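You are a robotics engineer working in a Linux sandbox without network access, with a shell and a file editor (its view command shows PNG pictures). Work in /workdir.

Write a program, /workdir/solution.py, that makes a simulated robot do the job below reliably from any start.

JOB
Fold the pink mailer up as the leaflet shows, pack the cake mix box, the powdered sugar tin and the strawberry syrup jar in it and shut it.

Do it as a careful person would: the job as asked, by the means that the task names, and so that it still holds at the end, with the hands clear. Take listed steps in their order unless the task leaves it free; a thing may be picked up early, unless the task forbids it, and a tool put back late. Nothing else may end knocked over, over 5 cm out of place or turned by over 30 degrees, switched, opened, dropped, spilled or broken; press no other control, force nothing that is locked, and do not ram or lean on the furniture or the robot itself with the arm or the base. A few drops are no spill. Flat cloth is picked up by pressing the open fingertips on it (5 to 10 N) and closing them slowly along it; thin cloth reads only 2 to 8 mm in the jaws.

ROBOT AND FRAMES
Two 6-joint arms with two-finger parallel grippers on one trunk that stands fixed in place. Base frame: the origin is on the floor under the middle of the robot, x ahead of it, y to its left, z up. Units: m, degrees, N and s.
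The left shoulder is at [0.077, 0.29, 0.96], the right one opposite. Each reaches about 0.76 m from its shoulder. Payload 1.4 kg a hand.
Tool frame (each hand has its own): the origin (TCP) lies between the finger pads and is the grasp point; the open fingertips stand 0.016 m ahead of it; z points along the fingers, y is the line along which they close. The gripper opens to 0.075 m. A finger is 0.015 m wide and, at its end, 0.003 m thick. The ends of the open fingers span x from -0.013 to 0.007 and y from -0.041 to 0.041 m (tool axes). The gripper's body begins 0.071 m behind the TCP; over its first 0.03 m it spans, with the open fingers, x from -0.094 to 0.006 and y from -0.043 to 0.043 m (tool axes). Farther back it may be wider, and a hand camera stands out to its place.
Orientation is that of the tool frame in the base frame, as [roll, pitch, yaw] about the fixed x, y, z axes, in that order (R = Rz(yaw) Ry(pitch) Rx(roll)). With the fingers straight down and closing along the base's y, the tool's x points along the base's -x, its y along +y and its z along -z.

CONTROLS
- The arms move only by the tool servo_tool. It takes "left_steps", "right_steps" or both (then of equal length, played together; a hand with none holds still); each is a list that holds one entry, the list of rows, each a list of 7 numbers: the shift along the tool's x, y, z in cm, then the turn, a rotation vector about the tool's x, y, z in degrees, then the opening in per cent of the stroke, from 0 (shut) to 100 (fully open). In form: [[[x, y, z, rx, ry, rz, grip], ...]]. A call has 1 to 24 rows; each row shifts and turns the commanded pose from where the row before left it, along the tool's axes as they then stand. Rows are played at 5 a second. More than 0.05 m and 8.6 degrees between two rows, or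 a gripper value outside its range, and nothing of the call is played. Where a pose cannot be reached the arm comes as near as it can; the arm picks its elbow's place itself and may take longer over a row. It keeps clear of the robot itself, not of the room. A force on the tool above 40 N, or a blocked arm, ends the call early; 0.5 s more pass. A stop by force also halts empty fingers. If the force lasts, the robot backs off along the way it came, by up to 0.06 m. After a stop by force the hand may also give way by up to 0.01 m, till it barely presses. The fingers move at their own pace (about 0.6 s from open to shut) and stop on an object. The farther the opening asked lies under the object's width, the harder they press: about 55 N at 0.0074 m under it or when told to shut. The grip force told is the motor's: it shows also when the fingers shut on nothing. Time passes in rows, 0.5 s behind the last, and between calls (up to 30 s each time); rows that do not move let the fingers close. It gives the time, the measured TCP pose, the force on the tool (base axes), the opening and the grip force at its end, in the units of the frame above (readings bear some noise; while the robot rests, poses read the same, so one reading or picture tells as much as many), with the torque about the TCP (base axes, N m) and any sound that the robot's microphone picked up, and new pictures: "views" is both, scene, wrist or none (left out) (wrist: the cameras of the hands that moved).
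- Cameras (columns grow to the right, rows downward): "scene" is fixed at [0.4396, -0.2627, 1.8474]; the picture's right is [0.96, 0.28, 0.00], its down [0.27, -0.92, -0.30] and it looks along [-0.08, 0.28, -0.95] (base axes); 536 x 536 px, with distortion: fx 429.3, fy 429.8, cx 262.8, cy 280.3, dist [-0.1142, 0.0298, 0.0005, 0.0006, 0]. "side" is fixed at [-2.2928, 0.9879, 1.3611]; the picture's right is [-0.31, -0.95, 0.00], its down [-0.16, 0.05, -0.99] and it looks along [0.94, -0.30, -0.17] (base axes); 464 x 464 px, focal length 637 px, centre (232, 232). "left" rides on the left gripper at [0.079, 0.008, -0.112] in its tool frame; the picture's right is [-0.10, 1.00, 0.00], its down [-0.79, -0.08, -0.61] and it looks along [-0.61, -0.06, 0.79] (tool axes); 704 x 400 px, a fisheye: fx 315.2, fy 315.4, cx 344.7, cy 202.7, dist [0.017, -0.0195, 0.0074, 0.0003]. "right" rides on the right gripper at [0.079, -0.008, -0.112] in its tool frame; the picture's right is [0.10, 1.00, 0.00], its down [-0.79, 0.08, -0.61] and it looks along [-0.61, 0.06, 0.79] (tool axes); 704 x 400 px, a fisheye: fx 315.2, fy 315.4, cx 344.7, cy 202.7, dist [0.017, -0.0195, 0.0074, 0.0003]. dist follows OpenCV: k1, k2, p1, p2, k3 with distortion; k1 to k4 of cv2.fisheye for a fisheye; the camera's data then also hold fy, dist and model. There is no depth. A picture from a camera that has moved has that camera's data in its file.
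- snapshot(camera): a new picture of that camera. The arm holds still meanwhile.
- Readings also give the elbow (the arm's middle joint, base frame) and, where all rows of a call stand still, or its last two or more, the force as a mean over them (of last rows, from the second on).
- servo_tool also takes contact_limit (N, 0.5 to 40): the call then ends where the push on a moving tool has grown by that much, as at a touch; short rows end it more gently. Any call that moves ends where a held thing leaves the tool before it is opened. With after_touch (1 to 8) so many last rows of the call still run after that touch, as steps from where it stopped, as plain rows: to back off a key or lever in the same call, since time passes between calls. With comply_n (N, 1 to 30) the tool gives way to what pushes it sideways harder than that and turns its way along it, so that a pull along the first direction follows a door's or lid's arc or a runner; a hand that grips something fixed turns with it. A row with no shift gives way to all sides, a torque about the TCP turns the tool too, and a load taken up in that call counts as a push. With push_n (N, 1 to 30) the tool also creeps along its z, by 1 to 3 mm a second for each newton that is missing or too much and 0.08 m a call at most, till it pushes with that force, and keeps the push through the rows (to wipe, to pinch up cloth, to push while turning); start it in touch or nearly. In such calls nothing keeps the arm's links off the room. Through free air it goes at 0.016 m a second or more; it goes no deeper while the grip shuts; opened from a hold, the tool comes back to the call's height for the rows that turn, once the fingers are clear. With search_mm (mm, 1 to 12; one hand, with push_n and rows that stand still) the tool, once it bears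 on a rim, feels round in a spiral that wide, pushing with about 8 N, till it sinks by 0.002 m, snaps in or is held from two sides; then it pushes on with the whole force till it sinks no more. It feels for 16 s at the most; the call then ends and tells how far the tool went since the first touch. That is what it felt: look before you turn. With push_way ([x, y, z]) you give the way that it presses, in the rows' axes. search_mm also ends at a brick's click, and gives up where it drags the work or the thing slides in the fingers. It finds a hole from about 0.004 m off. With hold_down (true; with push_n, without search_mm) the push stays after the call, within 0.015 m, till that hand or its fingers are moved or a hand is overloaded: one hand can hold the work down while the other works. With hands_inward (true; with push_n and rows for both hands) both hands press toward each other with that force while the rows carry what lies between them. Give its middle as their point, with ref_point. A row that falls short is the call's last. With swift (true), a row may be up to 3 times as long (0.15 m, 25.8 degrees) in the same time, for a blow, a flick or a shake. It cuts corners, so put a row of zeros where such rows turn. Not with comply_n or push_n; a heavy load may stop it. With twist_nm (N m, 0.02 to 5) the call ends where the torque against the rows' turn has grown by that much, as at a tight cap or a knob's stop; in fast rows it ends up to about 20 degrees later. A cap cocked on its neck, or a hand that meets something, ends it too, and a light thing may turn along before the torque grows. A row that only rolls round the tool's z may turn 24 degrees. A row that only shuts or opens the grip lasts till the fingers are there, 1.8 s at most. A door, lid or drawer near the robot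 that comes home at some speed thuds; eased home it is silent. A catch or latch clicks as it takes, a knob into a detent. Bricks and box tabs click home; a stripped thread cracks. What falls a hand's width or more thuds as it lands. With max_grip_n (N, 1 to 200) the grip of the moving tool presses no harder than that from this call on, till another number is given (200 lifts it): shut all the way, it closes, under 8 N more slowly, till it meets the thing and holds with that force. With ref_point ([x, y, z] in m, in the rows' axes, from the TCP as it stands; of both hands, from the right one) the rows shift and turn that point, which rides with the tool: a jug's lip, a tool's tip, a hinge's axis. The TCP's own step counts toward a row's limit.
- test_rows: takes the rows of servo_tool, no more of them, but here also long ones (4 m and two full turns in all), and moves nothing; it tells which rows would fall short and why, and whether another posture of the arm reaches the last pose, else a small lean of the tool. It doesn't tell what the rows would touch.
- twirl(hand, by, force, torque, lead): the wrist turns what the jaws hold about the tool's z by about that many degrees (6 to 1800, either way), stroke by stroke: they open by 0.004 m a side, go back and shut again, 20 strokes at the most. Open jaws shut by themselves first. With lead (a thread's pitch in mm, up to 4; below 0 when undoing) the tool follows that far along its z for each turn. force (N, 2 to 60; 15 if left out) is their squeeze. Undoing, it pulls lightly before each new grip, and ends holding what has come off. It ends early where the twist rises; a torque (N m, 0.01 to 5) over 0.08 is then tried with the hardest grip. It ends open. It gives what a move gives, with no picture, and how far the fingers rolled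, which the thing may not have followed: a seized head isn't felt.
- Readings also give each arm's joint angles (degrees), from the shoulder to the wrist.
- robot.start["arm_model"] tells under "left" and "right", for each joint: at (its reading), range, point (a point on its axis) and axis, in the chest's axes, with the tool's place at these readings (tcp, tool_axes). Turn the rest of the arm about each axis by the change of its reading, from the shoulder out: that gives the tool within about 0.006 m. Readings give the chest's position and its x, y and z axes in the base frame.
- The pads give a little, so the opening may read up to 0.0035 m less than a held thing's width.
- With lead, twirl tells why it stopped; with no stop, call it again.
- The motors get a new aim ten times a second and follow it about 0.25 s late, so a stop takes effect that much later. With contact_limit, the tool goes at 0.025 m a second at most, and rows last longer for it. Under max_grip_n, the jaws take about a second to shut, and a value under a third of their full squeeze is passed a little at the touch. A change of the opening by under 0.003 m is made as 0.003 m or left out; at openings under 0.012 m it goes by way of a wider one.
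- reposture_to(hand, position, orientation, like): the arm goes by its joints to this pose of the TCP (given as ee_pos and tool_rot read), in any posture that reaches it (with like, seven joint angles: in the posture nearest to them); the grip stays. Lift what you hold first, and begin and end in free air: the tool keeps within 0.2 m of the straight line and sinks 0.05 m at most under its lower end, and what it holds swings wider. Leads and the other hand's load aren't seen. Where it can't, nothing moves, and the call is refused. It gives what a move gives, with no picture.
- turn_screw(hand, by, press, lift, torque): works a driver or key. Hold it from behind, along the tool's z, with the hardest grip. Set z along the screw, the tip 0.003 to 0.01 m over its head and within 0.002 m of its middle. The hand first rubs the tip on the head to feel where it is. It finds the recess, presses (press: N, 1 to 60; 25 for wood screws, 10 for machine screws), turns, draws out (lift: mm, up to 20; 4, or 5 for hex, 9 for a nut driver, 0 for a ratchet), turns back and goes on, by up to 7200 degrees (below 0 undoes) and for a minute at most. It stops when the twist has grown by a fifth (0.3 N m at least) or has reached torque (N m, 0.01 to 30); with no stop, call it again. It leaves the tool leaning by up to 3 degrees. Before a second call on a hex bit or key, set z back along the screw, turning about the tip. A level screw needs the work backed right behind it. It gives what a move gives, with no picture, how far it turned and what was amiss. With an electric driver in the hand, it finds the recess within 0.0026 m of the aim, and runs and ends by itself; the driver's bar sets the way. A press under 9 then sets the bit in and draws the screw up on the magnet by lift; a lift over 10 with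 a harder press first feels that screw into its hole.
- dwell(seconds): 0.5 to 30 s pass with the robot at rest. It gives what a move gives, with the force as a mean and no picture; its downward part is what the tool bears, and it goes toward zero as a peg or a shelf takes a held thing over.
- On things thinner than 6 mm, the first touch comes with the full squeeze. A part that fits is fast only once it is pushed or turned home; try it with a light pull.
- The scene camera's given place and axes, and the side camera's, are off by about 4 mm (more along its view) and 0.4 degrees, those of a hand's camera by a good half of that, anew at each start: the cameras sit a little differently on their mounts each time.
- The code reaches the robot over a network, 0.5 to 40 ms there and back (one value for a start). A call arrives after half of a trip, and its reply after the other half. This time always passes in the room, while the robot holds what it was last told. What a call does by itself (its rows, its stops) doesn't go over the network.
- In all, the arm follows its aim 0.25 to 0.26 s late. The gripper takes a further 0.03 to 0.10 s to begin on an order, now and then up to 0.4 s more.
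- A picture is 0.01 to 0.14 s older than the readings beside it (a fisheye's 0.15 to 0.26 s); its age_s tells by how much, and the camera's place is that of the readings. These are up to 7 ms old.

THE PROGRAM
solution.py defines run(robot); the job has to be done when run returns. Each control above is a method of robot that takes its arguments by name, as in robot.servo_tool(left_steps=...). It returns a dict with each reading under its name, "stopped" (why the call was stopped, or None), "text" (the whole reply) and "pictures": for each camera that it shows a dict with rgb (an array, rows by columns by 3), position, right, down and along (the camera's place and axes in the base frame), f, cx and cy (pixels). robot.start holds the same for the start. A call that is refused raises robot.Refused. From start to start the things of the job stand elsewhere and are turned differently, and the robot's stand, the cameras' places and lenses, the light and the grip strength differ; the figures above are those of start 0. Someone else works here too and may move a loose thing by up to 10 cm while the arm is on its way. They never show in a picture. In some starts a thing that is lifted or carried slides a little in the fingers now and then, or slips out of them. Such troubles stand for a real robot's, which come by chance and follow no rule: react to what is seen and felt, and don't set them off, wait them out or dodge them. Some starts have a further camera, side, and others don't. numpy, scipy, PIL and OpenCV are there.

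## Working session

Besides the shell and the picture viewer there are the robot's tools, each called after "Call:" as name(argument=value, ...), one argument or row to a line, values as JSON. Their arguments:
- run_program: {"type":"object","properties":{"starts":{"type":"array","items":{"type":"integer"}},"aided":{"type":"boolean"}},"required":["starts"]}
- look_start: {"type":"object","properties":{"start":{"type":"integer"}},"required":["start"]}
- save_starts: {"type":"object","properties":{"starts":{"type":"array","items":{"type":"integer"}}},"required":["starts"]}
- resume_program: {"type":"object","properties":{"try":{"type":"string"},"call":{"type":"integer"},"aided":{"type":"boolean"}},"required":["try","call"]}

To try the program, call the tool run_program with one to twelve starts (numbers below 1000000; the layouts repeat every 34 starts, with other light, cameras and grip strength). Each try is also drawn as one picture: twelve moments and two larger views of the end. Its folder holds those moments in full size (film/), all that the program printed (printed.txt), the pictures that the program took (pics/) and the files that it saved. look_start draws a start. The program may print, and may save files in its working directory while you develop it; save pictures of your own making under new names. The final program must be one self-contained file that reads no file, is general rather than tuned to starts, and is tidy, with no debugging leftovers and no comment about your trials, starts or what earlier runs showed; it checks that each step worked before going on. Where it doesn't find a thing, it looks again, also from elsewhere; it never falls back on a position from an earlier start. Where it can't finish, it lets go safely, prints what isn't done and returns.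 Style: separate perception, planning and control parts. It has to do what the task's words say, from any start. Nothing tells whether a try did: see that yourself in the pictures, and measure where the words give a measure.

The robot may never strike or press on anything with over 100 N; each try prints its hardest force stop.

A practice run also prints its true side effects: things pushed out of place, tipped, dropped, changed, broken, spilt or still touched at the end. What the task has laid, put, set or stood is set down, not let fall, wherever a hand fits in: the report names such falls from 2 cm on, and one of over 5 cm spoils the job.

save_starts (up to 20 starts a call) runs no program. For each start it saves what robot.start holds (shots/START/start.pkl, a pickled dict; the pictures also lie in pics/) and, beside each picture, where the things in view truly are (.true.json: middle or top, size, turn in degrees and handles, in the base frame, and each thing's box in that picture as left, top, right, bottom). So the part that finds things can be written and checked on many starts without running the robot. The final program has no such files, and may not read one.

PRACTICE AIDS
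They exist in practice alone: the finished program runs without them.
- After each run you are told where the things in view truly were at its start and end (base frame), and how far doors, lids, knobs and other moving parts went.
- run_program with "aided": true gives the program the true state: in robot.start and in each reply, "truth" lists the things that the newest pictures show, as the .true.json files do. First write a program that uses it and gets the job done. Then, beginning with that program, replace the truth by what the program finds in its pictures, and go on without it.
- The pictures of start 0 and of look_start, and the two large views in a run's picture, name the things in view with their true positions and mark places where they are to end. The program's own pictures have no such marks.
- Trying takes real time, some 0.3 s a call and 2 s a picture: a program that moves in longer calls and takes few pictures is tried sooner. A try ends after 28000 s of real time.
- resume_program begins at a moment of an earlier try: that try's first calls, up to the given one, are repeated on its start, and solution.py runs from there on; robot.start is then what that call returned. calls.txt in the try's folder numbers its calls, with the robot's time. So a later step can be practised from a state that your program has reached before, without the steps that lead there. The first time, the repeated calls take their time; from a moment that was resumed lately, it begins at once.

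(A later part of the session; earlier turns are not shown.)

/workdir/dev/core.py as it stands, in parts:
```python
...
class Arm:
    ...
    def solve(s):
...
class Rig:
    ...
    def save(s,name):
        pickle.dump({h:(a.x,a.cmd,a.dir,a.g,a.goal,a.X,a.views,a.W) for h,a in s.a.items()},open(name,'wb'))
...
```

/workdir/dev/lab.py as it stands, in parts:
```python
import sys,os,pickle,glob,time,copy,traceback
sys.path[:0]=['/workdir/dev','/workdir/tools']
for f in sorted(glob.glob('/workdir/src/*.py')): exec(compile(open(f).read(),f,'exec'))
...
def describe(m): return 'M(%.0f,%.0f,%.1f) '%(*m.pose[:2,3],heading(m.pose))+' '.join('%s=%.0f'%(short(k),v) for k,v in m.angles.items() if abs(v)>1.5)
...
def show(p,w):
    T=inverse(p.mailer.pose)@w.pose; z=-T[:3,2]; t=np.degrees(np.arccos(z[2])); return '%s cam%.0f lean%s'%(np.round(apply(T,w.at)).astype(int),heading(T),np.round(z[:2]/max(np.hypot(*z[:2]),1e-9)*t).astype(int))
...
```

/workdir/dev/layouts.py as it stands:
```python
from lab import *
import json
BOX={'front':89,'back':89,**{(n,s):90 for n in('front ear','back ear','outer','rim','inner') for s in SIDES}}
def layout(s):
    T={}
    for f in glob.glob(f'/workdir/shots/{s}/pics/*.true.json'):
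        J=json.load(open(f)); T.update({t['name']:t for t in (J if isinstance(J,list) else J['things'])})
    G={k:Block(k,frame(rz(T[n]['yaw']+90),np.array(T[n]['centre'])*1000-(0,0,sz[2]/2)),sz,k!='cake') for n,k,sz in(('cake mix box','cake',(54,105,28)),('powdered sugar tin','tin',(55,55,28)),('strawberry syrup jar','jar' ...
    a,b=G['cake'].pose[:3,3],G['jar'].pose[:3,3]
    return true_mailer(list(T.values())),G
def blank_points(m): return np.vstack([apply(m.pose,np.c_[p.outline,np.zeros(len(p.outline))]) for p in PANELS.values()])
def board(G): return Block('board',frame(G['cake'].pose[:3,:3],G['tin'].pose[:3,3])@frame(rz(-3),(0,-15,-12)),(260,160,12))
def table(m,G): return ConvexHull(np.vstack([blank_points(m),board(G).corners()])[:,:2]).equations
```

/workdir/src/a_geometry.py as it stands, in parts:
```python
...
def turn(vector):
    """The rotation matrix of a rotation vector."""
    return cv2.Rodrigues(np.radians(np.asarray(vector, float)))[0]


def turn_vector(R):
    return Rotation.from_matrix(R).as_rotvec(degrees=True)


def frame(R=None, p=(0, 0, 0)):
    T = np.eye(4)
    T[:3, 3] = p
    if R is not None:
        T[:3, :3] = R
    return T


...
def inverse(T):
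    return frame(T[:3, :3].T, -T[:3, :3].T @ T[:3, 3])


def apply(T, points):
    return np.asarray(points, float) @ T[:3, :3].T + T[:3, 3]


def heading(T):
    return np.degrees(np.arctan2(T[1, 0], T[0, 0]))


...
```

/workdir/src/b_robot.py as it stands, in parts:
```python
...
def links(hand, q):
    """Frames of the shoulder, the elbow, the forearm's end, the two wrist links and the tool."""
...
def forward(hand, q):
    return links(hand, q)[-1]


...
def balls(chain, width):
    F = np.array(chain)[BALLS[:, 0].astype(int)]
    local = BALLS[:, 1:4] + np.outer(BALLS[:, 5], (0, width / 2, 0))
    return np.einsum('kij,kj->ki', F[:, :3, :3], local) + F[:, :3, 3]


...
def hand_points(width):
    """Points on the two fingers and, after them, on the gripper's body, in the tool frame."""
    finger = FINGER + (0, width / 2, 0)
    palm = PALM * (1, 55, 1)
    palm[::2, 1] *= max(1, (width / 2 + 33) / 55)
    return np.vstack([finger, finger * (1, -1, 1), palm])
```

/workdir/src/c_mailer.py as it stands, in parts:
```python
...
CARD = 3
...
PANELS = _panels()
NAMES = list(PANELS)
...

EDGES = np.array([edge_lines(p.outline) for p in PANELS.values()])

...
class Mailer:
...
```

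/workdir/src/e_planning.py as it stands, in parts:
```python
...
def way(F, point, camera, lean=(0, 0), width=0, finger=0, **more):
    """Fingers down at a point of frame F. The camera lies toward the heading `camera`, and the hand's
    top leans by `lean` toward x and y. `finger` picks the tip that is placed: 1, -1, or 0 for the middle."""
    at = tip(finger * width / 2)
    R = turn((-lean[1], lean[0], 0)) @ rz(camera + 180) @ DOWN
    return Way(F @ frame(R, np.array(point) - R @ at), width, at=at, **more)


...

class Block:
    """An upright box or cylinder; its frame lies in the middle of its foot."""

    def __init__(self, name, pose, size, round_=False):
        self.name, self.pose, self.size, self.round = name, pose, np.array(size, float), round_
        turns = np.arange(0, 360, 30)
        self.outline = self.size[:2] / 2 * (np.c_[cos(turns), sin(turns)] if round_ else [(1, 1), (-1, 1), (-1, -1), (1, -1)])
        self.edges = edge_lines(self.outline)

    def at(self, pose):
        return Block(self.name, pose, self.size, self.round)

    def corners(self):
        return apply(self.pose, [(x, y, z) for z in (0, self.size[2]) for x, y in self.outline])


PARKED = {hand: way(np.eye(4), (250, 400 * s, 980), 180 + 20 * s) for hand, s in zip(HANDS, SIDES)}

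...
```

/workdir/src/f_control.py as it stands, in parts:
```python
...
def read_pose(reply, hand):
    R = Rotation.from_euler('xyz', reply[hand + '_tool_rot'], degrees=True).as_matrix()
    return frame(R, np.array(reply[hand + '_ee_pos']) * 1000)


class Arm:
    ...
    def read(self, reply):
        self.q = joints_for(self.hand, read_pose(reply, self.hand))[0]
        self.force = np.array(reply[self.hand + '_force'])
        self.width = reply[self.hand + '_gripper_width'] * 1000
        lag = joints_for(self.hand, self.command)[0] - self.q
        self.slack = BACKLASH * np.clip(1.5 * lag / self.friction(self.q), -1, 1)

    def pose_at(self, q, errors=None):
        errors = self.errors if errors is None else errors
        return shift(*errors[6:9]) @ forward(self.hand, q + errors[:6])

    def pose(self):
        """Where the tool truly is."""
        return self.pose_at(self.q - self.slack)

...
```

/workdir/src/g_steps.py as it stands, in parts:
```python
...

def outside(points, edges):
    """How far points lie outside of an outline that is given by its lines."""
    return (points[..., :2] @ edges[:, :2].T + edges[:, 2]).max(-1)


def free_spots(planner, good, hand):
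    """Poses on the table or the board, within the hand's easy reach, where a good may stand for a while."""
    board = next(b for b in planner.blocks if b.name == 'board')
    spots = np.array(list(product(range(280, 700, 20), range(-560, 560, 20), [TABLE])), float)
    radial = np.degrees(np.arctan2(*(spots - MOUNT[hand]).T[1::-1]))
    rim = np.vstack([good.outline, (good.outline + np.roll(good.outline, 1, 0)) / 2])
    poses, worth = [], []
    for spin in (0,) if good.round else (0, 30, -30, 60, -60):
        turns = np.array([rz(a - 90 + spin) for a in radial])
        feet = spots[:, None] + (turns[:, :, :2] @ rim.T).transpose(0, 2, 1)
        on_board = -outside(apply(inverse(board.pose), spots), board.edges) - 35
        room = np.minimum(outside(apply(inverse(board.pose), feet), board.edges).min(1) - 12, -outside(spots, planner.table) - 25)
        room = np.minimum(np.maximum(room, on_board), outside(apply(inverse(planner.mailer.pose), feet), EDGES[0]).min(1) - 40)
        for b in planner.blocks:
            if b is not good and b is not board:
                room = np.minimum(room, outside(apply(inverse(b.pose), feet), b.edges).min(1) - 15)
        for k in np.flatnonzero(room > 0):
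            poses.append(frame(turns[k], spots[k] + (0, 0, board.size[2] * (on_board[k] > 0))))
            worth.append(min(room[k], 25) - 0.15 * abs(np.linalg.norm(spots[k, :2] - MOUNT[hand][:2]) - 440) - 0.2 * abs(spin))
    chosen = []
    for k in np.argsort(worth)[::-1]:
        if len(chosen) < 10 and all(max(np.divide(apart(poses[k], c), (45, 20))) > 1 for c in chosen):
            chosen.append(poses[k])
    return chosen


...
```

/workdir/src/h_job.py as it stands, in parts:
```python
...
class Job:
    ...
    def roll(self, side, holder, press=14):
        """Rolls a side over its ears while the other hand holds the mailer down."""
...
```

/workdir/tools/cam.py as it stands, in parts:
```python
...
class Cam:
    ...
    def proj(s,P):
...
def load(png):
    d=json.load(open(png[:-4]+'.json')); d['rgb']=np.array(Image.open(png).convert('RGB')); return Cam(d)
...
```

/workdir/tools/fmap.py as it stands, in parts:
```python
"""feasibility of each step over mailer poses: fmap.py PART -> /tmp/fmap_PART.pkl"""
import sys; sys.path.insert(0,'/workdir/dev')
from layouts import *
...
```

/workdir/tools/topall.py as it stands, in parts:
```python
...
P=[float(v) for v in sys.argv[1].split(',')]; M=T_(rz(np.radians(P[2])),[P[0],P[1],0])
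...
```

View /workdir/v/m.png

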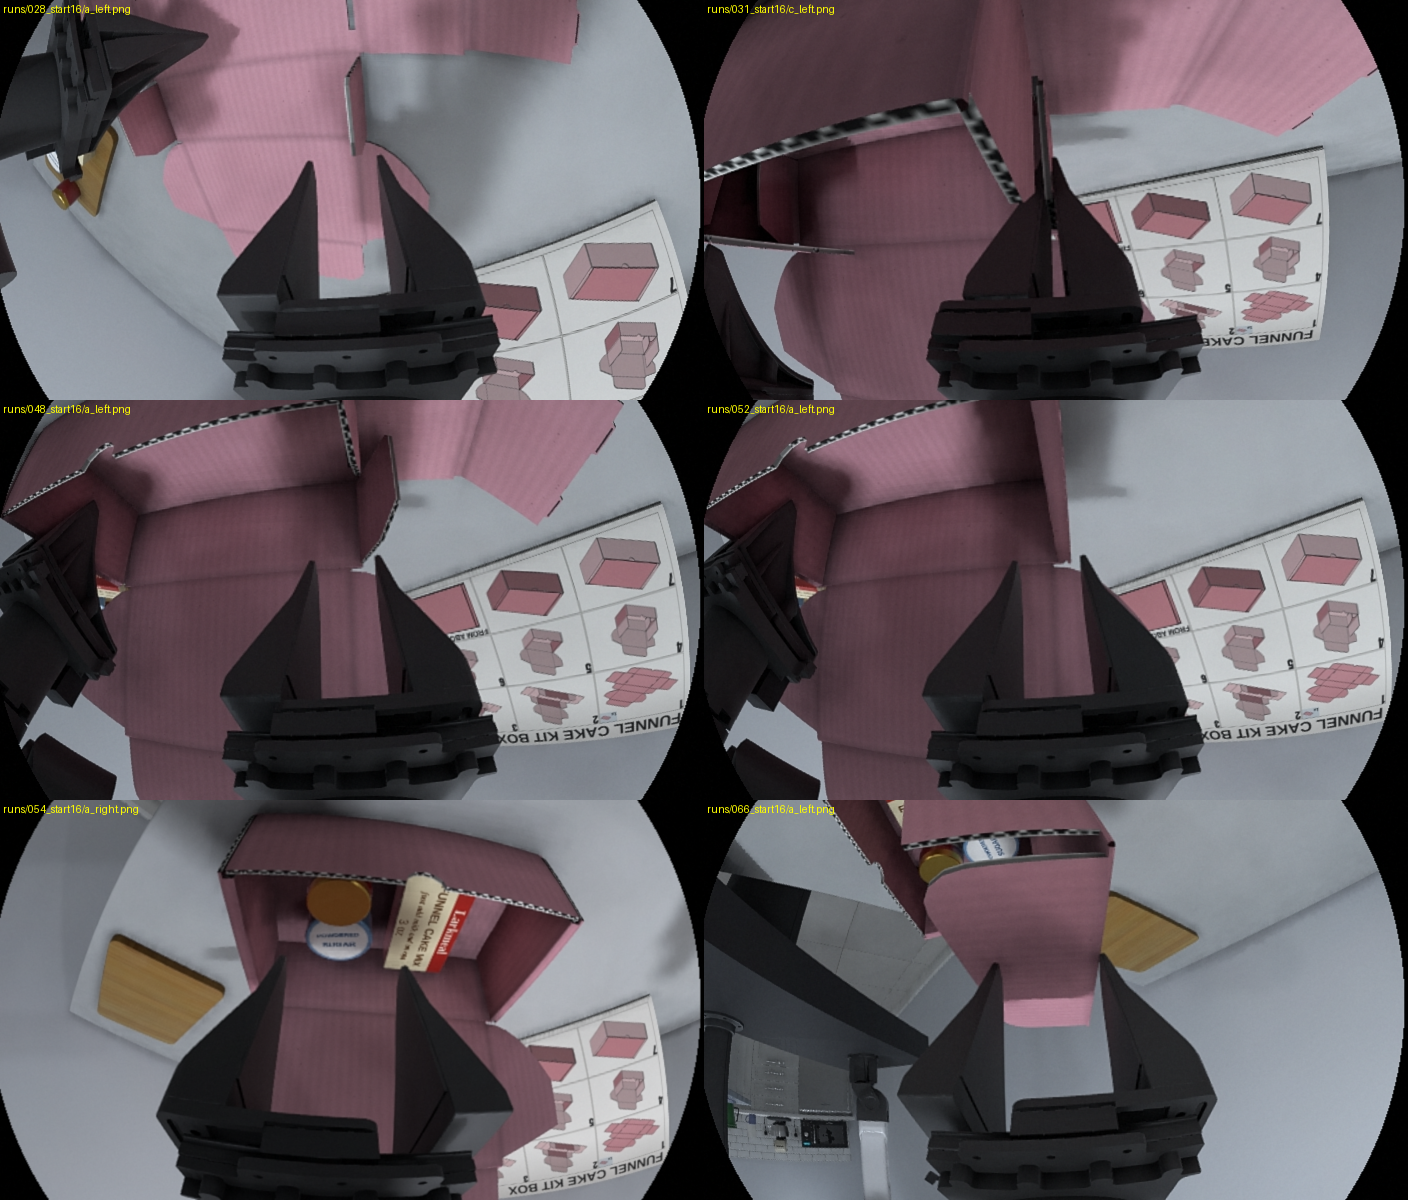

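```bash
cd /workdir; cat tools/topall.py; cat > /tmp/top.py <<'E'
import sys; sys.path[:0]=['/workdir/dev','/workdir/tools']
from layouts import *
import cam
ims=[]
for s in map(int,sys.argv[1:]):
    c=cam.load(f'/workdir/shots/{s}/pics/000_scene.png'); m,G=layout(s)
    X,Y=np.meshgrid(np.arange(1000,50,-2.8),np.arange(800,-750,-2.8),indexing='ij')
    u=c.proj(np.dstack([X,Y,X*0+740])/1000).astype(np.float32)
    im=cv2.remap(c.rgb,u[...,0],u[...,1],cv2.INTER_LINEAR)
    px=lambda P:np.int32(np.c_[(800-P[:,1])/2.8,(1000-P[:,0])/2.8])
    for p in PANELS.values(): cv2.polylines(im,[px(apply(frame(rz(-82),(410,110,740)),np.c_[p.outline,np.zeros(len(p.outline))]))],1,(0,200,0))
    cv2.putText(im,str(s),(3,20),0,.7,(255,255,0),2); ims.append(im)
Image.fromarray(np.vstack([np.hstack(ims[k:k+3]) for k in range(0,len(ims),3)])).save('/workdir/v/m.png')
E
python3 /tmp/top.py 0 1 2 3 4 5 6 7 8 9 10 11
```

```text
import sys; sys.path[:0]=['tools','dev']
from cam import *
from flat import *
ims=[]
P=[float(v) for v in sys.argv[1].split(',')]; M=T_(rz(np.radians(P[2])),[P[0],P[1],0])
S=[int(a) for a in sys.argv[2:]] or range(34)
K=220
for s in S:
    c=load(glob.glob(f'shots/{s}/pics/*scene.png')[0])
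    X,Y=np.meshgrid(np.linspace(1.0,0,K),np.linspace(.7,-.5,int(K*1.2)),indexing='ij')
    u=c.proj(np.stack([X,Y,X*0+.74],-1)).astype(np.float32)
    im=cv2.remap(c.rgb,u[...,0],u[...,1],cv2.INTER_LINEAR)
    im=np.clip(im*(170/np.percentile(im[im.sum(2)>0],70)),0,255).astype(np.uint8)
    px=lambda x,y:(int((.7-y)*K),int((1.0-x)*K))
    cv2.polylines(im,[np.array([px(*p[:2]) for p in ap(M,np.c_[OUT,OUT[:,0]*0])])],True,(0,0,255),1)
    cv2.putText(im,str(s),(3,14),0,.5,(255,255,0),1); ims.append(im)
while len(ims)%6: ims.append(ims[0]*0)
Image.fromarray(np.vstack([np.hstack(ims[i:i+6]) for i in range(0,len(ims),6)])).save('v/m.png')
```

View /workdir/v/m.png

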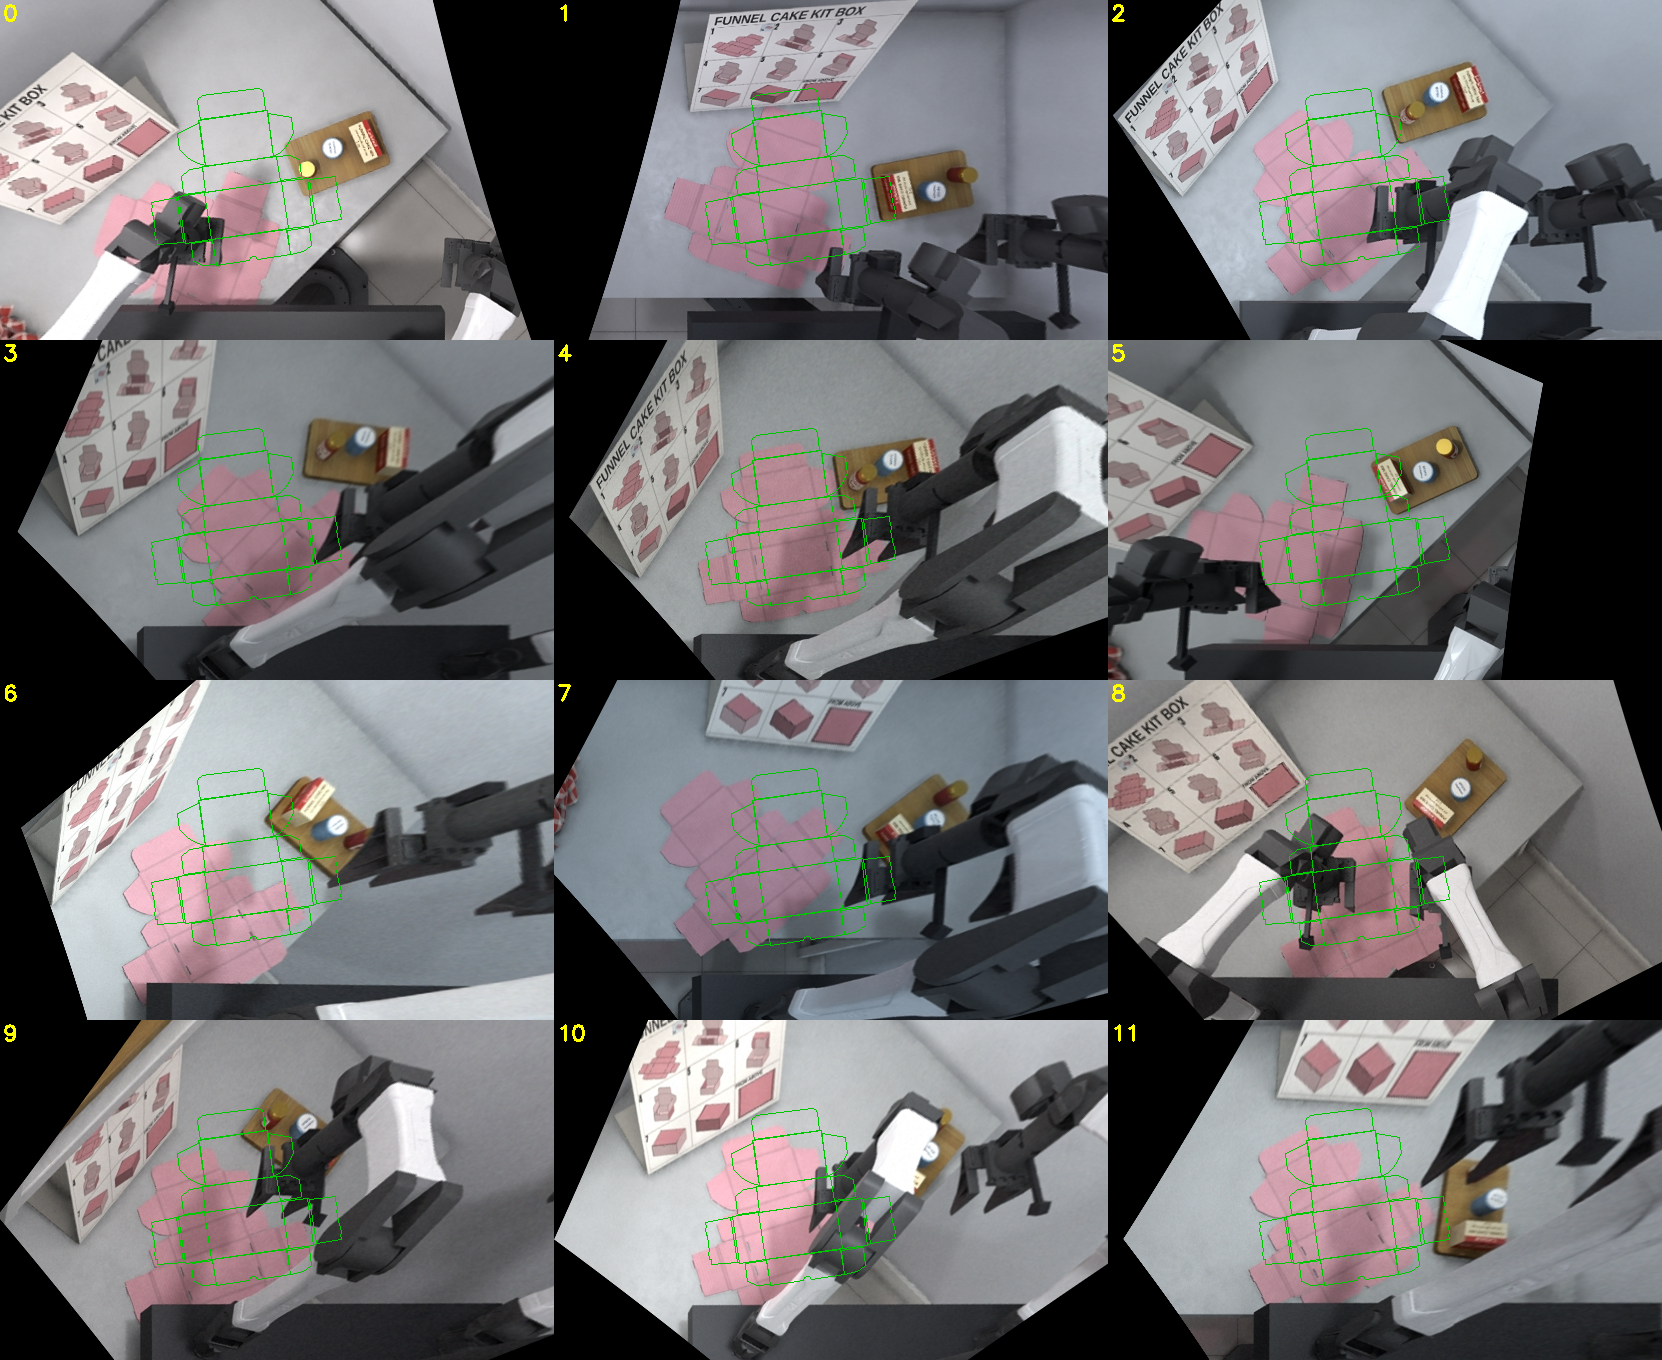

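```bash
cd /workdir
cat > /tmp/tips.py <<'E'
import sys; sys.path[:0]=['/workdir/dev','/workdir/tools']
from layouts import *
import cam
tiles=[]
for s in range(0,12):
  for h in HANDS:
    r=pickle.load(open(f'/workdir/shots/{s}/start.pkl','rb')); c=cam.Cam(r['pictures'][h]); T=read_pose(r,h); w=r[h+'_gripper_width']*1000
    X=inverse(T)@frame(c.R,c.p*1000)
    if s<3: print(h,X[:3,3],np.round(X[:3,2],3),w,c.fx,c.cx,c.cy)
    for f in SIDES:
        P=apply(T,[(2,f*w/2,16),(2,f*(w/2+2),16),(-9,f*w/2,16),(3,f*w/2,0),(3,f*w/2,-20),(3,f*(w/2+7),0),(3,f*(w/2+14),-20)]); u=c.proj(P/1000); o=np.int32(u[0])-(20,12)
        t=cv2.resize(c.rgb[o[1]:o[1]+50,o[0]:o[0]+40],None,fx=4,fy=4,interpolation=cv2.INTER_CUBIC)
        for p in u: cv2.circle(t,tuple(np.int32((p-o+.5)*4)),2,(0,255,0),-1)
        tiles.append(t)
Image.fromarray(np.vstack([np.hstack(tiles[k:k+8]) for k in range(0,32,8)])).save('/workdir/v/m.png')
E
python3 /tmp/tips.py
```

```text
left [  80.     7.5 -111.2] [-0.6 -0.1  0.8] 75.1 315.2 344.7 202.7
right [  80.5   -7.4 -112.5] [-0.6  0.1  0.8] 75.1 315.2 344.7 202.7
left [  78.9    8.1 -110.8] [-0.6 -0.1  0.8] 75.0 315.2 344.7 202.7
right [  78.8   -8.7 -112.5] [-0.6  0.1  0.8] 75.0 315.2 344.7 202.7
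left [  80.     8.3 -110.7] [-0.6 -0.1  0.8] 74.89999999999999 315.2 344.7 202.7
right [  79.9   -7.  -112.2] [-0.6  0.1  0.8] 74.89999999999999 315.2 344.7 202.7
```

View /workdir/v/m.png

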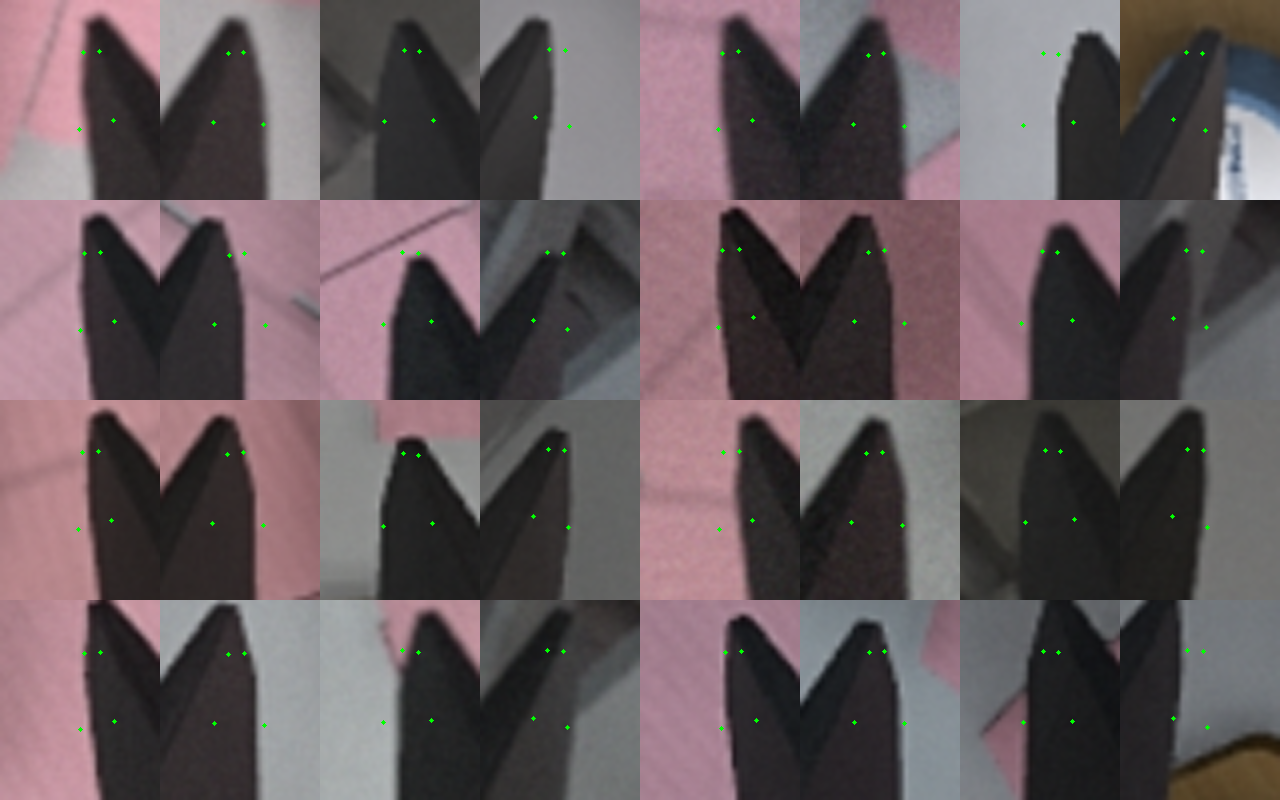

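```bash
cd /workdir; cat > /tmp/tips.py <<'E'
import sys; sys.path[:0]=['/workdir/dev','/workdir/tools']
from layouts import *
import cam
np.set_printoptions(precision=2)
def apex(g,u):
    o=np.int32(u)-(24,26); t=g[o[1]:o[1]+60,o[0]:o[0]+48]
    dark=np.median(t[48:,20:28]); bg=np.percentile(t[:8],10)
    if bg<dark*2.2: return None
    t=cv2.resize(t,None,fx=4,fy=4,interpolation=cv2.INTER_CUBIC)<(dark+np.median(t[:8]))/2
    n,L=cv2.connectedComponents(t.astype(np.uint8)); t=L==np.bincount(L[220,60:130][L[220,60:130]>0]).argmax()
    ys,xs=np.nonzero(t); top=ys.min(); return o+(np.array([xs[ys<top+8].mean(),top])+.5)/4-.5
for h in HANDS:
  D=[];U=[];Xs=[]
  for s in range(34):
    r=pickle.load(open(f'/workdir/shots/{s}/start.pkl','rb')); c=cam.Cam(r['pictures'][h]); T=read_pose(r,h); w=r[h+'_gripper_width']*1000
    g=cv2.GaussianBlur(c.rgb.max(2).astype(np.float32),(0,0),.7); X=inverse(T)@frame(c.R,c.p*1000)
    u=[c.proj(apply(T,(6,f*(w/2+1),16))/1000) for f in SIDES]; a=[apex(g,p) for p in u]
    if a[0] is None or a[1] is None: continue
    D.append(np.ravel(np.array(a)-u)); U.append(np.ravel(a)); Xs.append(np.r_[X[:3,3],turn_vector(X[:3,:3])])
  D=np.array(D);U=np.array(U);Xs=np.array(Xs)
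  print(h,len(D),'resid',np.median(D,0),D.std(0),'abs',U.mean(0),U.std(0),'gap',(U[:,0]-U[:,2]).std(),(D[:,0]-D[:,2]).std(),'mount',Xs.mean(0),Xs.std(0))
E
python3 /tmp/tips.py
```

```text
left 13 resid [-1.25 -0.59 -2.31  0.11] [2.   2.54 2.42 2.18] abs [424.96 154.89 261.66 169.05] [1.92 2.65 2.31 2.3 ] gap 2.184362520218181 2.0068482007201003 mount [  79.51    7.55 -110.86  -28.45  -31.37   91.79] [0.44 0.46 0.19 0.06 0.06 0.06]
right 2 resid [-0.13  1.89 -5.54  1.71] [5.58 1.27 4.46 0.84] abs [425.41 166.75 259.12 153.  ] [5.06 1.12 3.65 0.88] gap 1.4104539200749429 1.1145991100655266 mount [  78.3    -7.82 -112.41  -30.61  -27.74   81.14] [0.16 0.29 0.22 0.02 0.03 0.06]
```

```bash
cd /workdir; python3 - <<'E'
import re
s=open('src/e_planning.py').read()
i=s.index('class Block:'); j=s.index('PARKED =')
blk=s[i:j]; open('src/e_planning.py','w').write(s[:i]+s[j:])
g=open('src/g_steps.py').read()
i=g.index('def outside('); j=g.index('def free_spots(')
out=g[i:j]; open('src/g_steps.py','w').write(g[:i]+g[j:])
c=open('src/c_mailer.py').read()
c=c.replace('EDGES = np.array(',out+'EDGES = np.array(')
open('src/c_mailer.py','w').write(c+'\n\n'+blk.rstrip()+'\n')
E
cat > src/d_perception.py <<'E'
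# ---------------------------------------------------------------------------------------------
# Perception: pictures
# ---------------------------------------------------------------------------------------------

def ramp(value, low, high):
    return np.clip((value - low) / (high - low), 0, 1)


def unit(vectors):
    return vectors / (np.linalg.norm(vectors, axis=-1, keepdims=True) + 1e-9)


def read_map(image, pixels):
    """An image's values at pixels (any shape); 0 outside of it."""
    flat = np.resize(pixels.astype(np.float32), (-(-pixels[..., 0].size // 1000), 1000, 2))
    values = cv2.remap(image, flat, None, cv2.INTER_LINEAR).reshape(-1, *image.shape[2:])
    return values[:pixels[..., 0].size].reshape(*pixels.shape[:-1], *image.shape[2:])


def find_grey(tints, start=None):
    """The tint (log of red and of blue over green) of the grey table and walls."""
    if start is None:
        magenta = tints @ (1, 0.8)
        start = np.median(tints[magenta < np.percentile(magenta, 40)], axis=0)
    for _ in range(3):
        near = np.linalg.norm(tints - start, axis=1) < 0.06
        if near.mean() > 0.03:
            start = np.median(tints[near], axis=0)
    return start


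class View:
    """A picture from a hand's camera, with the arm's readings and the maps that are made from it."""

    def __init__(self, picture, arm, other, grey=None):
        self.arm, self.q, self.width = arm, arm.q - arm.slack, arm.width
        u, _, vt = np.linalg.svd(np.array([picture[axis] for axis in ('right', 'down', 'along')]).T)
        self.mount = inverse(forward(arm.hand, arm.q)) @ frame(u @ vt, 1000 * np.array(picture['position']))
        self.focal, self.centre = np.array([picture['f'], picture['fy']]), np.array([picture['cx'], picture['cy']])
        self.lens = np.r_[np.array(picture['dist'])[::-1], 1]
        rgb = cv2.GaussianBlur(picture['rgb'].astype(np.float32), (0, 0), 0.8) + 2
        self.free = self._unhidden(rgb.shape[:2], other)
        level = np.percentile(rgb[self.free > 0].max(-1), 80)
        bright = rgb[::3, ::3][(self.free[::3, ::3] > 0) & (rgb[::3, ::3, 1] > 0.4 * level)]
        self.grey = find_grey(np.log(bright[:, ::2] / bright[:, 1:2]), grey)
        self.rgb = rgb / (level * np.exp([self.grey[0], 0, self.grey[1]])).astype(np.float32)
        red, green, blue = self.rgb.transpose(2, 0, 1)
        magenta = np.maximum(red - green + 0.8 * (blue - green), 0)
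        self.pink = ramp(magenta / (red + 0.15), 0.07, 0.19) * ramp(blue / green, 0.92, 1.0) * ramp(red / green, 3.2, 2.4)
        self.contrast = magenta / np.maximum(cv2.dilate(magenta, np.ones((9, 9))), 0.08)

    def _unhidden(self, shape, other):
        """1 where the picture shows the room, 0 where the lens ends or the robot is in the way."""
        free = np.zeros(shape, np.uint8)
        cv2.circle(free, (shape[1] // 2, shape[0] // 2), shape[1] // 2 - 12, 1, -1)
        camera = inverse(self.camera())
        for arm in (self.arm, other):
            points = hand_points(arm.width)
            for part in np.split(points, [len(FINGER), 2 * len(FINGER)]) + [arm.load]:
                local = apply(camera @ arm.pose(), part)
                if len(part) and local[:, 2].min() > 0:
                    hull = cv2.convexHull(self.project(local).astype(np.int32))
                    cv2.fillConvexPoly(free, hull, 0)
                    cv2.polylines(free, [hull], True, 0, 24)
        local = apply(camera, balls(links(other.hand, other.q + other.offsets), other.width) + other.base_error)
        for centre, far, radius in zip(self.project(local), np.linalg.norm(local, axis=1), RADII):
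            cv2.circle(free, tuple(centre.astype(int).tolist()), int(self.focal[0] * (radius + 6) / far), 0, -1)
        return free.astype(np.float32)

    def camera(self, errors=None):
        errors = self.arm.errors if errors is None else errors
        return self.arm.pose_at(self.q, errors) @ self.mount @ frame(turn(errors[12:]), errors[9:12])

    def project(self, local):
        """Pixels of points that are given in the camera's frame."""
        radius = np.hypot(local[..., 0], local[..., 1]) + 1e-9
        angle = np.arctan2(radius, local[..., 2])
        bent = angle * np.polyval(self.lens, np.minimum(angle, 1.3) ** 2)
        return local[..., :2] * (bent / radius)[..., None] * self.focal + self.centre

    def pixels(self, points):
        return self.project(apply(inverse(self.camera()), points))


# ---------------------------------------------------------------------------------------------
# Perception: the mailer and the arms' errors
# ---------------------------------------------------------------------------------------------

def _rim(spacing=6):
    """Points along the panels' outlines: panel, place, direction, and whether the card is cut there."""
    rows = []
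    for k, (name, panel) in enumerate(PANELS.items()):
        joined = [np.float32(p.outline) for n, p in PANELS.items() if p.parent == name or n == panel.parent]
        corners = np.array(panel.outline, float)
        corners = corners if cv2.contourArea(np.float32(corners), True) > 0 else corners[::-1]
        for a, b in zip(corners, np.roll(corners, -1, 0)):
            count, along = int(np.linalg.norm(b - a) / spacing - 0.4), unit(b - a)
            for point in np.linspace(a, b, count + 2)[1:-1]:
                beyond = tuple(point + (along[1], -along[0]))
                rows.append((k, *point, *along, all(cv2.pointPolygonTest(o, beyond, False) < 0 for o in joined)))
    rows = np.array(rows)
    return (rows[:, 0].astype(int), np.c_[rows[:, 1:3], np.full(len(rows), CARD / 2)],
            np.c_[rows[:, 3:5], np.zeros(len(rows))], rows[:, 5] > 0)


RIM_PANEL, RIM_POINT, RIM_ALONG, RIM_CUT = _rim()
SLABS = np.array([np.vstack([np.insert(lines, 2, 0, axis=1), (0, 0, -1, 0), (0, 0, 1, -CARD)]) for lines in EDGES])


def cast(frames, eye, points):
    """How far the rays from the eye through the points go till they meet each panel; inf where they miss it."""
    normals = SLABS[..., :3] @ frames[:, :3, :3].transpose(0, 2, 1)
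    height = np.einsum('kpi,ki->kp', normals, eye - frames[:, :3, 3]) + SLABS[..., 3]
    slope = normals @ unit(points - eye).T + 1e-12
    far = -height[..., None] / slope
    enter, leave = np.where(slope < 0, far, 0).max(1), np.where(slope > 0, far, np.inf).min(1)
    return np.where(enter < leave, enter, np.inf)


class Outline:
    """The points of the mailer's rim where a view should show pink end: at a step to some other colour,
    or at the thin grey band of a cut edge in front of more pink."""

    def __init__(self, view, mailer, camera, panels=None):
        frames, eye = np.array(list(mailer.frames().values())), camera[:3, 3]
        points = np.einsum('kij,kj->ki', frames[RIM_PANEL, :3, :3], RIM_POINT) + frames[RIM_PANEL, :3, 3]
        seen = read_map(view.free, view.project(apply(inverse(camera), points))) > 0.99
        index = np.flatnonzero(seen & (True if panels is None else np.isin(RIM_PANEL, panels)))
        points, panel, R = points[index], RIM_PANEL[index], frames[RIM_PANEL[index], :3, :3]
        along, up, ray = np.einsum('kij,kj->ki', R, RIM_ALONG[index]), R[:, :, 2], unit(points - eye)
        out, across, far = np.cross(along, up), np.cross(along, ray), np.linalg.norm(points - eye, axis=1)
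        steep = np.linalg.norm(across, axis=1) > 0.3
        across = unit(across) * np.sign((across * out).sum(1))[:, None]
        pixel, half = far / view.focal[0], np.abs((up * across).sum(1)) * CARD / 2
        aside = across * (half + 3.5 * pixel)[:, None]
        middle, inside, beyond = np.split(cast(frames, eye, np.vstack([points, points - aside, points + aside])), 3, axis=1)
        middle[panel, np.arange(len(panel))] = np.inf
        backed, cut = np.isfinite(beyond.min(0)), RIM_CUT[index] & ((out * ray).sum(1) < 0)
        usable = (steep & (middle.min(0) > far - 5) & np.isfinite(inside.min(0)) & (far > 50) &
                  (~backed | (cut & (half > 0.8 * pixel) & (beyond.min(0) > far - 5))))
        band = backed & (half < 3 * pixel)
        points = points + across * (half * np.where(band, 0, np.where(cut, -1, 1)))[:, None]
        self.view, self.panel, self.band = view, panel[usable], band[usable]
        self.pixel, self.half = pixel[usable], (half / pixel)[usable]
        self.local = np.einsum('kji,kj->ki', R, points - frames[panel, :3, 3])[usable]
        self.at = self.pixels(mailer, camera)
        tangent = unit(view.project(apply(inverse(camera), (points + along)[usable])) - self.at)[:, ::-1] * (1, -1)
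        outward = view.project(apply(inverse(camera), (points + across)[usable])) - self.at
        self.normal = tangent * np.sign((tangent * outward).sum(1))[:, None]

    def pixels(self, mailer, camera):
        frames = (inverse(camera) @ np.array(list(mailer.frames().values())))[self.panel]
        return self.view.project(np.einsum('kij,kj->ki', frames[:, :3, :3], self.local) + frames[:, :3, 3])

    def responses(self, reach):
        """For each point and each whole offset along its normal, how much the picture there looks as it should."""
        line = self.at[:, None] + self.normal[:, None] * np.arange(-reach, reach + 1)[:, None]

        def beside(image, offset):
            return read_map(image, line + (self.normal * np.reshape(offset, (-1, 1)))[:, None])

        view, wide = self.view, self.half + 2.5
        step = (beside(view.contrast, -2) - beside(view.contrast, 2)) * (1 - 0.9 * beside(view.pink, 3.5))
        band = 1.4 * (np.minimum(beside(view.contrast, -wide), beside(view.contrast, wide)) - beside(view.contrast, 0))
        return np.where(self.band[:, None], band, step) * ramp(beside(view.pink, -wide - 1), 0, 0.6) * beside(view.free, 2)

    def candidates(self, reach, count=4):
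        """Offsets of the strongest edges along each normal, and their strengths."""
        r = self.responses(reach)
        before, here, after = r[:, :-2], r[:, 1:-1], r[:, 2:]
        peaks = np.where((here >= before) & (here > after) & (here > 0.22), np.minimum(here / 0.6, 1), 0)
        offsets = np.arange(1 - reach, reach) + np.clip(0.5 * (after - before) / (2 * here - before - after + 1e-6), -.5, .5)
        best = np.argsort(-peaks * (1 - 0.3 * np.abs(offsets) / reach), axis=1)[:, :count]
        return np.take_along_axis(offsets, best, 1), np.take_along_axis(peaks, best, 1)

    def found(self):
        """For each point, whether its edge shows within a few pixels."""
        return self.responses(3).max(1) > 0.22 if len(self.at) else np.zeros(0, bool)


def match_edges(slopes, offsets, strengths, noise, cov, prior, starts):
    """The change of state that best lays points onto their candidate edges, and the information that these
    give. `prior` is the change that is expected beforehand, `cov` its covariance."""
    kinship, stray = 6, 0.15        # so many neighbouring points tell as much as a single one would
    firm, spread = np.linalg.inv(cov), np.sqrt(np.einsum('ij,ij->i', slopes @ cov, slopes))
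    results = []
    for change, widest in starts:
        for scale in widest * np.array([1, .7, .5, .35, .25, .17, .11, .07, .04, 0, 0]):
            window = np.hypot(scale * spread, 1.6 * noise)
            likely = strengths * np.exp(-0.5 * ((offsets - (slopes @ change)[:, None]) / window[:, None]) ** 2)
            total = likely.sum(1)
            weight = total / (total + stray) / (noise ** 2 + (0.3 * scale * spread) ** 2) / kinship
            information = slopes.T @ (slopes * weight[:, None])
            change = np.linalg.solve(firm + information, firm @ prior + slopes.T @ (weight * (likely * offsets).sum(1) / (total + 1e-12)))
        worth = np.log1p(total / stray).sum() / kinship - 0.5 * (change - prior) @ firm @ (change - prior)
        results.append((worth, change, information))
    return max(results, key=lambda r: r[0])[1:]


def family(name):
    """Indices of a panel and of all that hang on it."""
    return [NAMES.index(name)] + [k for child, p in PANELS.items() if p.parent == name for k in family(child)]


ARM_DOUBT = np.r_[np.radians([3.5] * 6), [15] * 3, [1.8] * 3, [.25] * 3]
ARM_DRIFT = np.r_[np.radians([.03, .05, .05, .08, .08, .08]), [.15] * 3, [.02] * 3, [.005] * 3]


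class Tracker:
    """Keeps the mailer's place, its creases' angles and the errors of both arms in one estimate with a
    covariance, and corrects it by the edges that the hands' cameras show."""

    ERRORS = {hand: slice(len(NAMES) + 2 + 15 * k, len(NAMES) + 17 + 15 * k) for k, hand in enumerate(HANDS)}
    NUDGE = np.r_[.1, .1, .02, [.1] * (len(NAMES) - 1), ARM_DOUBT / 200, ARM_DOUBT / 200]

    def __init__(self):
        self.state = np.r_[350, 0, -90, np.zeros(len(NAMES) + 29)]
        self.cov = np.diag(np.r_[20, 20, 4, [.3] * (len(NAMES) - 1), ARM_DOUBT, ARM_DOUBT] ** 2)
        self.random = np.random.default_rng(0)

    def mailer(self, state=None):
        state = self.state if state is None else state
        return Mailer(frame(rz(state[2]), (*state[:2], TABLE)), dict(zip(NAMES[1:], state[3:])))

    def camera(self, view, state=None):
        return view.camera((self.state if state is None else state)[self.ERRORS[view.arm.hand]])

    def outline(self, view, panels=None, state=None):
        return Outline(view, self.mailer(state), self.camera(view, state), panels)

    def shaken(self, shift_by, turn_by, bend_by=0.0, pose=None):
        """Allows for the mailer having been pushed, to about `pose` if that is given."""
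        if pose is not None:
            self.state[:3] = *pose[:2, 3], heading(pose)
        doubt = np.r_[shift_by, shift_by, turn_by, [bend_by] * (len(NAMES) - 1)]
        self.cov[np.diag_indices(len(doubt))] += doubt ** 2

    def bent(self, name, angle, doubt):
        """Forgets what was known of a crease, and expects it at this angle."""
        k = 2 + NAMES.index(name)
        self.cov[k] = self.cov[:, k] = 0
        self.state[k], self.cov[k, k] = angle, doubt ** 2

    def fit(self, views, guess=None):
        """The state and covariance that the views lead to, searched from `guess`."""
        cov = self.cov.copy()
        for view in views:
            k = np.arange(len(cov))[self.ERRORS[view.arm.hand]]
            cov[k, k] += ARM_DRIFT ** 2
        state, information = (self.state if guess is None else guess).copy(), 0
        for widest, tries, reach in ((1, 8, 50), (0.5, 3, 25), (0.15, 0, 10), (0.03, 0, 6)):
            outlines = [o for o in (self.outline(view, None, state) for view in views) if len(o.at)]
            if not outlines:
                break
            nudged = [(s, self.mailer(s)) for s in state + np.diag(self.NUDGE)]
            slopes = np.hstack([[((o.pixels(mailer, self.camera(o.view, s)) - o.at) * o.normal).sum(1) for s, mailer in nudged]
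                                for o in outlines]).T / self.NUDGE
            offsets, strengths = map(np.vstack, zip(*[o.candidates(reach) for o in outlines]))
            noise = np.hypot(0.7, 0.5 / np.concatenate([o.pixel for o in outlines]))
            starts = [(0 * state, widest), (0 * state, widest / 3)]
            starts += [(widest * change, widest / 2) for change in self.random.multivariate_normal(0 * state, cov, tries)]
            change, information = match_edges(slopes, offsets, strengths, noise, cov, self.state - state, starts)
            state += change
        cov = np.linalg.inv(np.linalg.inv(cov) + information)
        return state, (cov + cov.T) / 2

    def support(self, views, panels=None, state=None):
        """How many points of these panels' rims show where they should, and how many should."""
        found = np.concatenate([self.outline(view, panels, state).found() for view in views])
        return found.sum(), len(found)

    def scan(self, views, name, state):
        """The angle of a crease at which most of its panels' edges show, all else being as in `state`."""
        k, panels, angles = 2 + NAMES.index(name), family(name), np.arange(-80, 181, 3.)
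        scores = []
        for angle in angles:
            found, due = self.support(views, panels, np.r_[state[:k], angle, state[k + 1:]])
            scores.append(found - 0.4 * due - 0.03 * abs(angle - self.state[k]))
        return angles[np.argmax(scores)]

    def search(self, views, reach, spin):
        """The state in which the mailer best covers what is pink, up to `reach` and `spin` from where it was."""
        mailer = self.mailer()
        frames = np.array(list(mailer.frames().values()))
        grid = np.array(list(product(range(-300, 301, 24), range(-180, 381, 24), [0])), float)
        card = np.vstack([apply(F, grid[outside(grid, lines) < -4]) for F, lines in zip(frames, EDGES)])
        table = apply(mailer.pose, grid)
        table = table[cdist(table, card).min(1) < 60]
        marks = []
        for view in views:
            bare = np.isinf(cast(frames, self.camera(view)[:3, 3], table).min(0))
            signs = np.r_[np.ones(len(card)), -np.ones(bare.sum()) * 0.7]
            marks.append((apply(inverse(mailer.pose), np.vstack([card, table[bare]])), signs,
                          cv2.blur((2 * view.pink - 1) * view.free, (7, 7))))
        places = self.state[:3] + self.random.uniform(-1, 1, (int(8 * reach + 25 * spin), 3)) * (reach, reach, spin)
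        for spread in (25, 12, 6, 0):
            scores = 0
            for view, (points, signs, image) in zip(views, marks):
                T = inverse(self.camera(view)) @ np.array([frame(rz(a), (x, y, TABLE)) for x, y, a in places])
                scores = scores + read_map(image, view.project(points @ T[:, :3, :3].transpose(0, 2, 1) + T[:, None, :3, 3])) @ signs
            best = places[np.argsort(-scores)[:25]]
            places = np.vstack([best, np.repeat(best, 24, 0) + self.random.normal(0, spread, (600, 3)) * (1, 1, 0.3)])
        return np.r_[best[0], self.state[3:]]
E
cat > /tmp/t.py <<'E'
import sys; sys.path[:0]=['/workdir/dev','/workdir/tools']
from layouts import *
def draw(tr,v,rgb,state=None):
    o=tr.outline(v,None,state); im=rgb.copy(); im[v.free<1]//=2
    for p,f,b in zip(o.at,o.found(),o.band): cv2.circle(im,tuple(np.int32(p*8)),12,((0,255,0) if not b else (0,200,255)) if f else (255,0,0),-1,cv2.LINE_AA,3)
    return im
if __name__=='__main__':
  ims=[]
  for s in map(int,sys.argv[1:]):
    r=pickle.load(open(f'/workdir/shots/{s}/start.pkl','rb')); arms={h:Arm(h,r) for h in HANDS}; m,G=layout(s)
    t=time.time(); V=[View(r['pictures'][h],arms[h],arms[OTHER[h]]) for h in HANDS]; tr=Tracker(); t1=time.time()
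    tr.state=tr.search(V,350,180); g=tr.state[:3].copy(); t2=time.time(); tr.state,tr.cov=tr.fit(V); t3=time.time()
    print(s,describe(m),g,tr.state[:3],[tr.support([v]) for v in V],np.round([v.grey for v in V],2).tolist(),'%.2f %.2f %.2f'%(t1-t,t2-t1,t3-t2))
    ims.append(np.hstack([draw(tr,v,r['pictures'][h]['rgb']) for v,h in zip(V,HANDS)]))
  Image.fromarray(np.vstack(ims[:4])).save('/workdir/v/m.png')
E
python3 /tmp/t.py 0 5 15 25
```

```text
0 M(259,184,-20.1)  [278.7 157.9 -13. ] [250.8 171.8 -17.7] [(np.int64(153), 153), (np.int64(112), 112)] [[0.029999999329447746, 0.009999999776482582], [0.009999999776482582, 0.019999999552965164]] 0.08 1.12 0.87
5 M(359,242,-13.2)  [345.2 256.2 -11.4] [355.1 249.3 -11.8] [(np.int64(179), 179), (np.int64(146), 149)] [[-0.019999999552965164, -0.009999999776482582], [0.009999999776482582, -0.019999999552965164]] 0.06 1.25 0.61
15 M(286,-96,-124.9)  [ 301.7 -130.  -119. ] [ 278.2 -107.3 -123.3] [(np.int64(142), 151), (np.int64(123), 185)] [[-0.029999999329447746, 0.009999999776482582], [-0.019999999552965164, 0.019999999552965164]] 0.08 0.78 1.27
25 M(276,188,-11.1)  [272.6 183.4 -12.3] [277.5 185.2 -10.7] [(np.int64(135), 136), (np.int64(122), 123)] [[0.11999999731779099, -0.05000000074505806], [0.03999999910593033, -0.029999999329447746]] 0.06 1.16 0.68
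```

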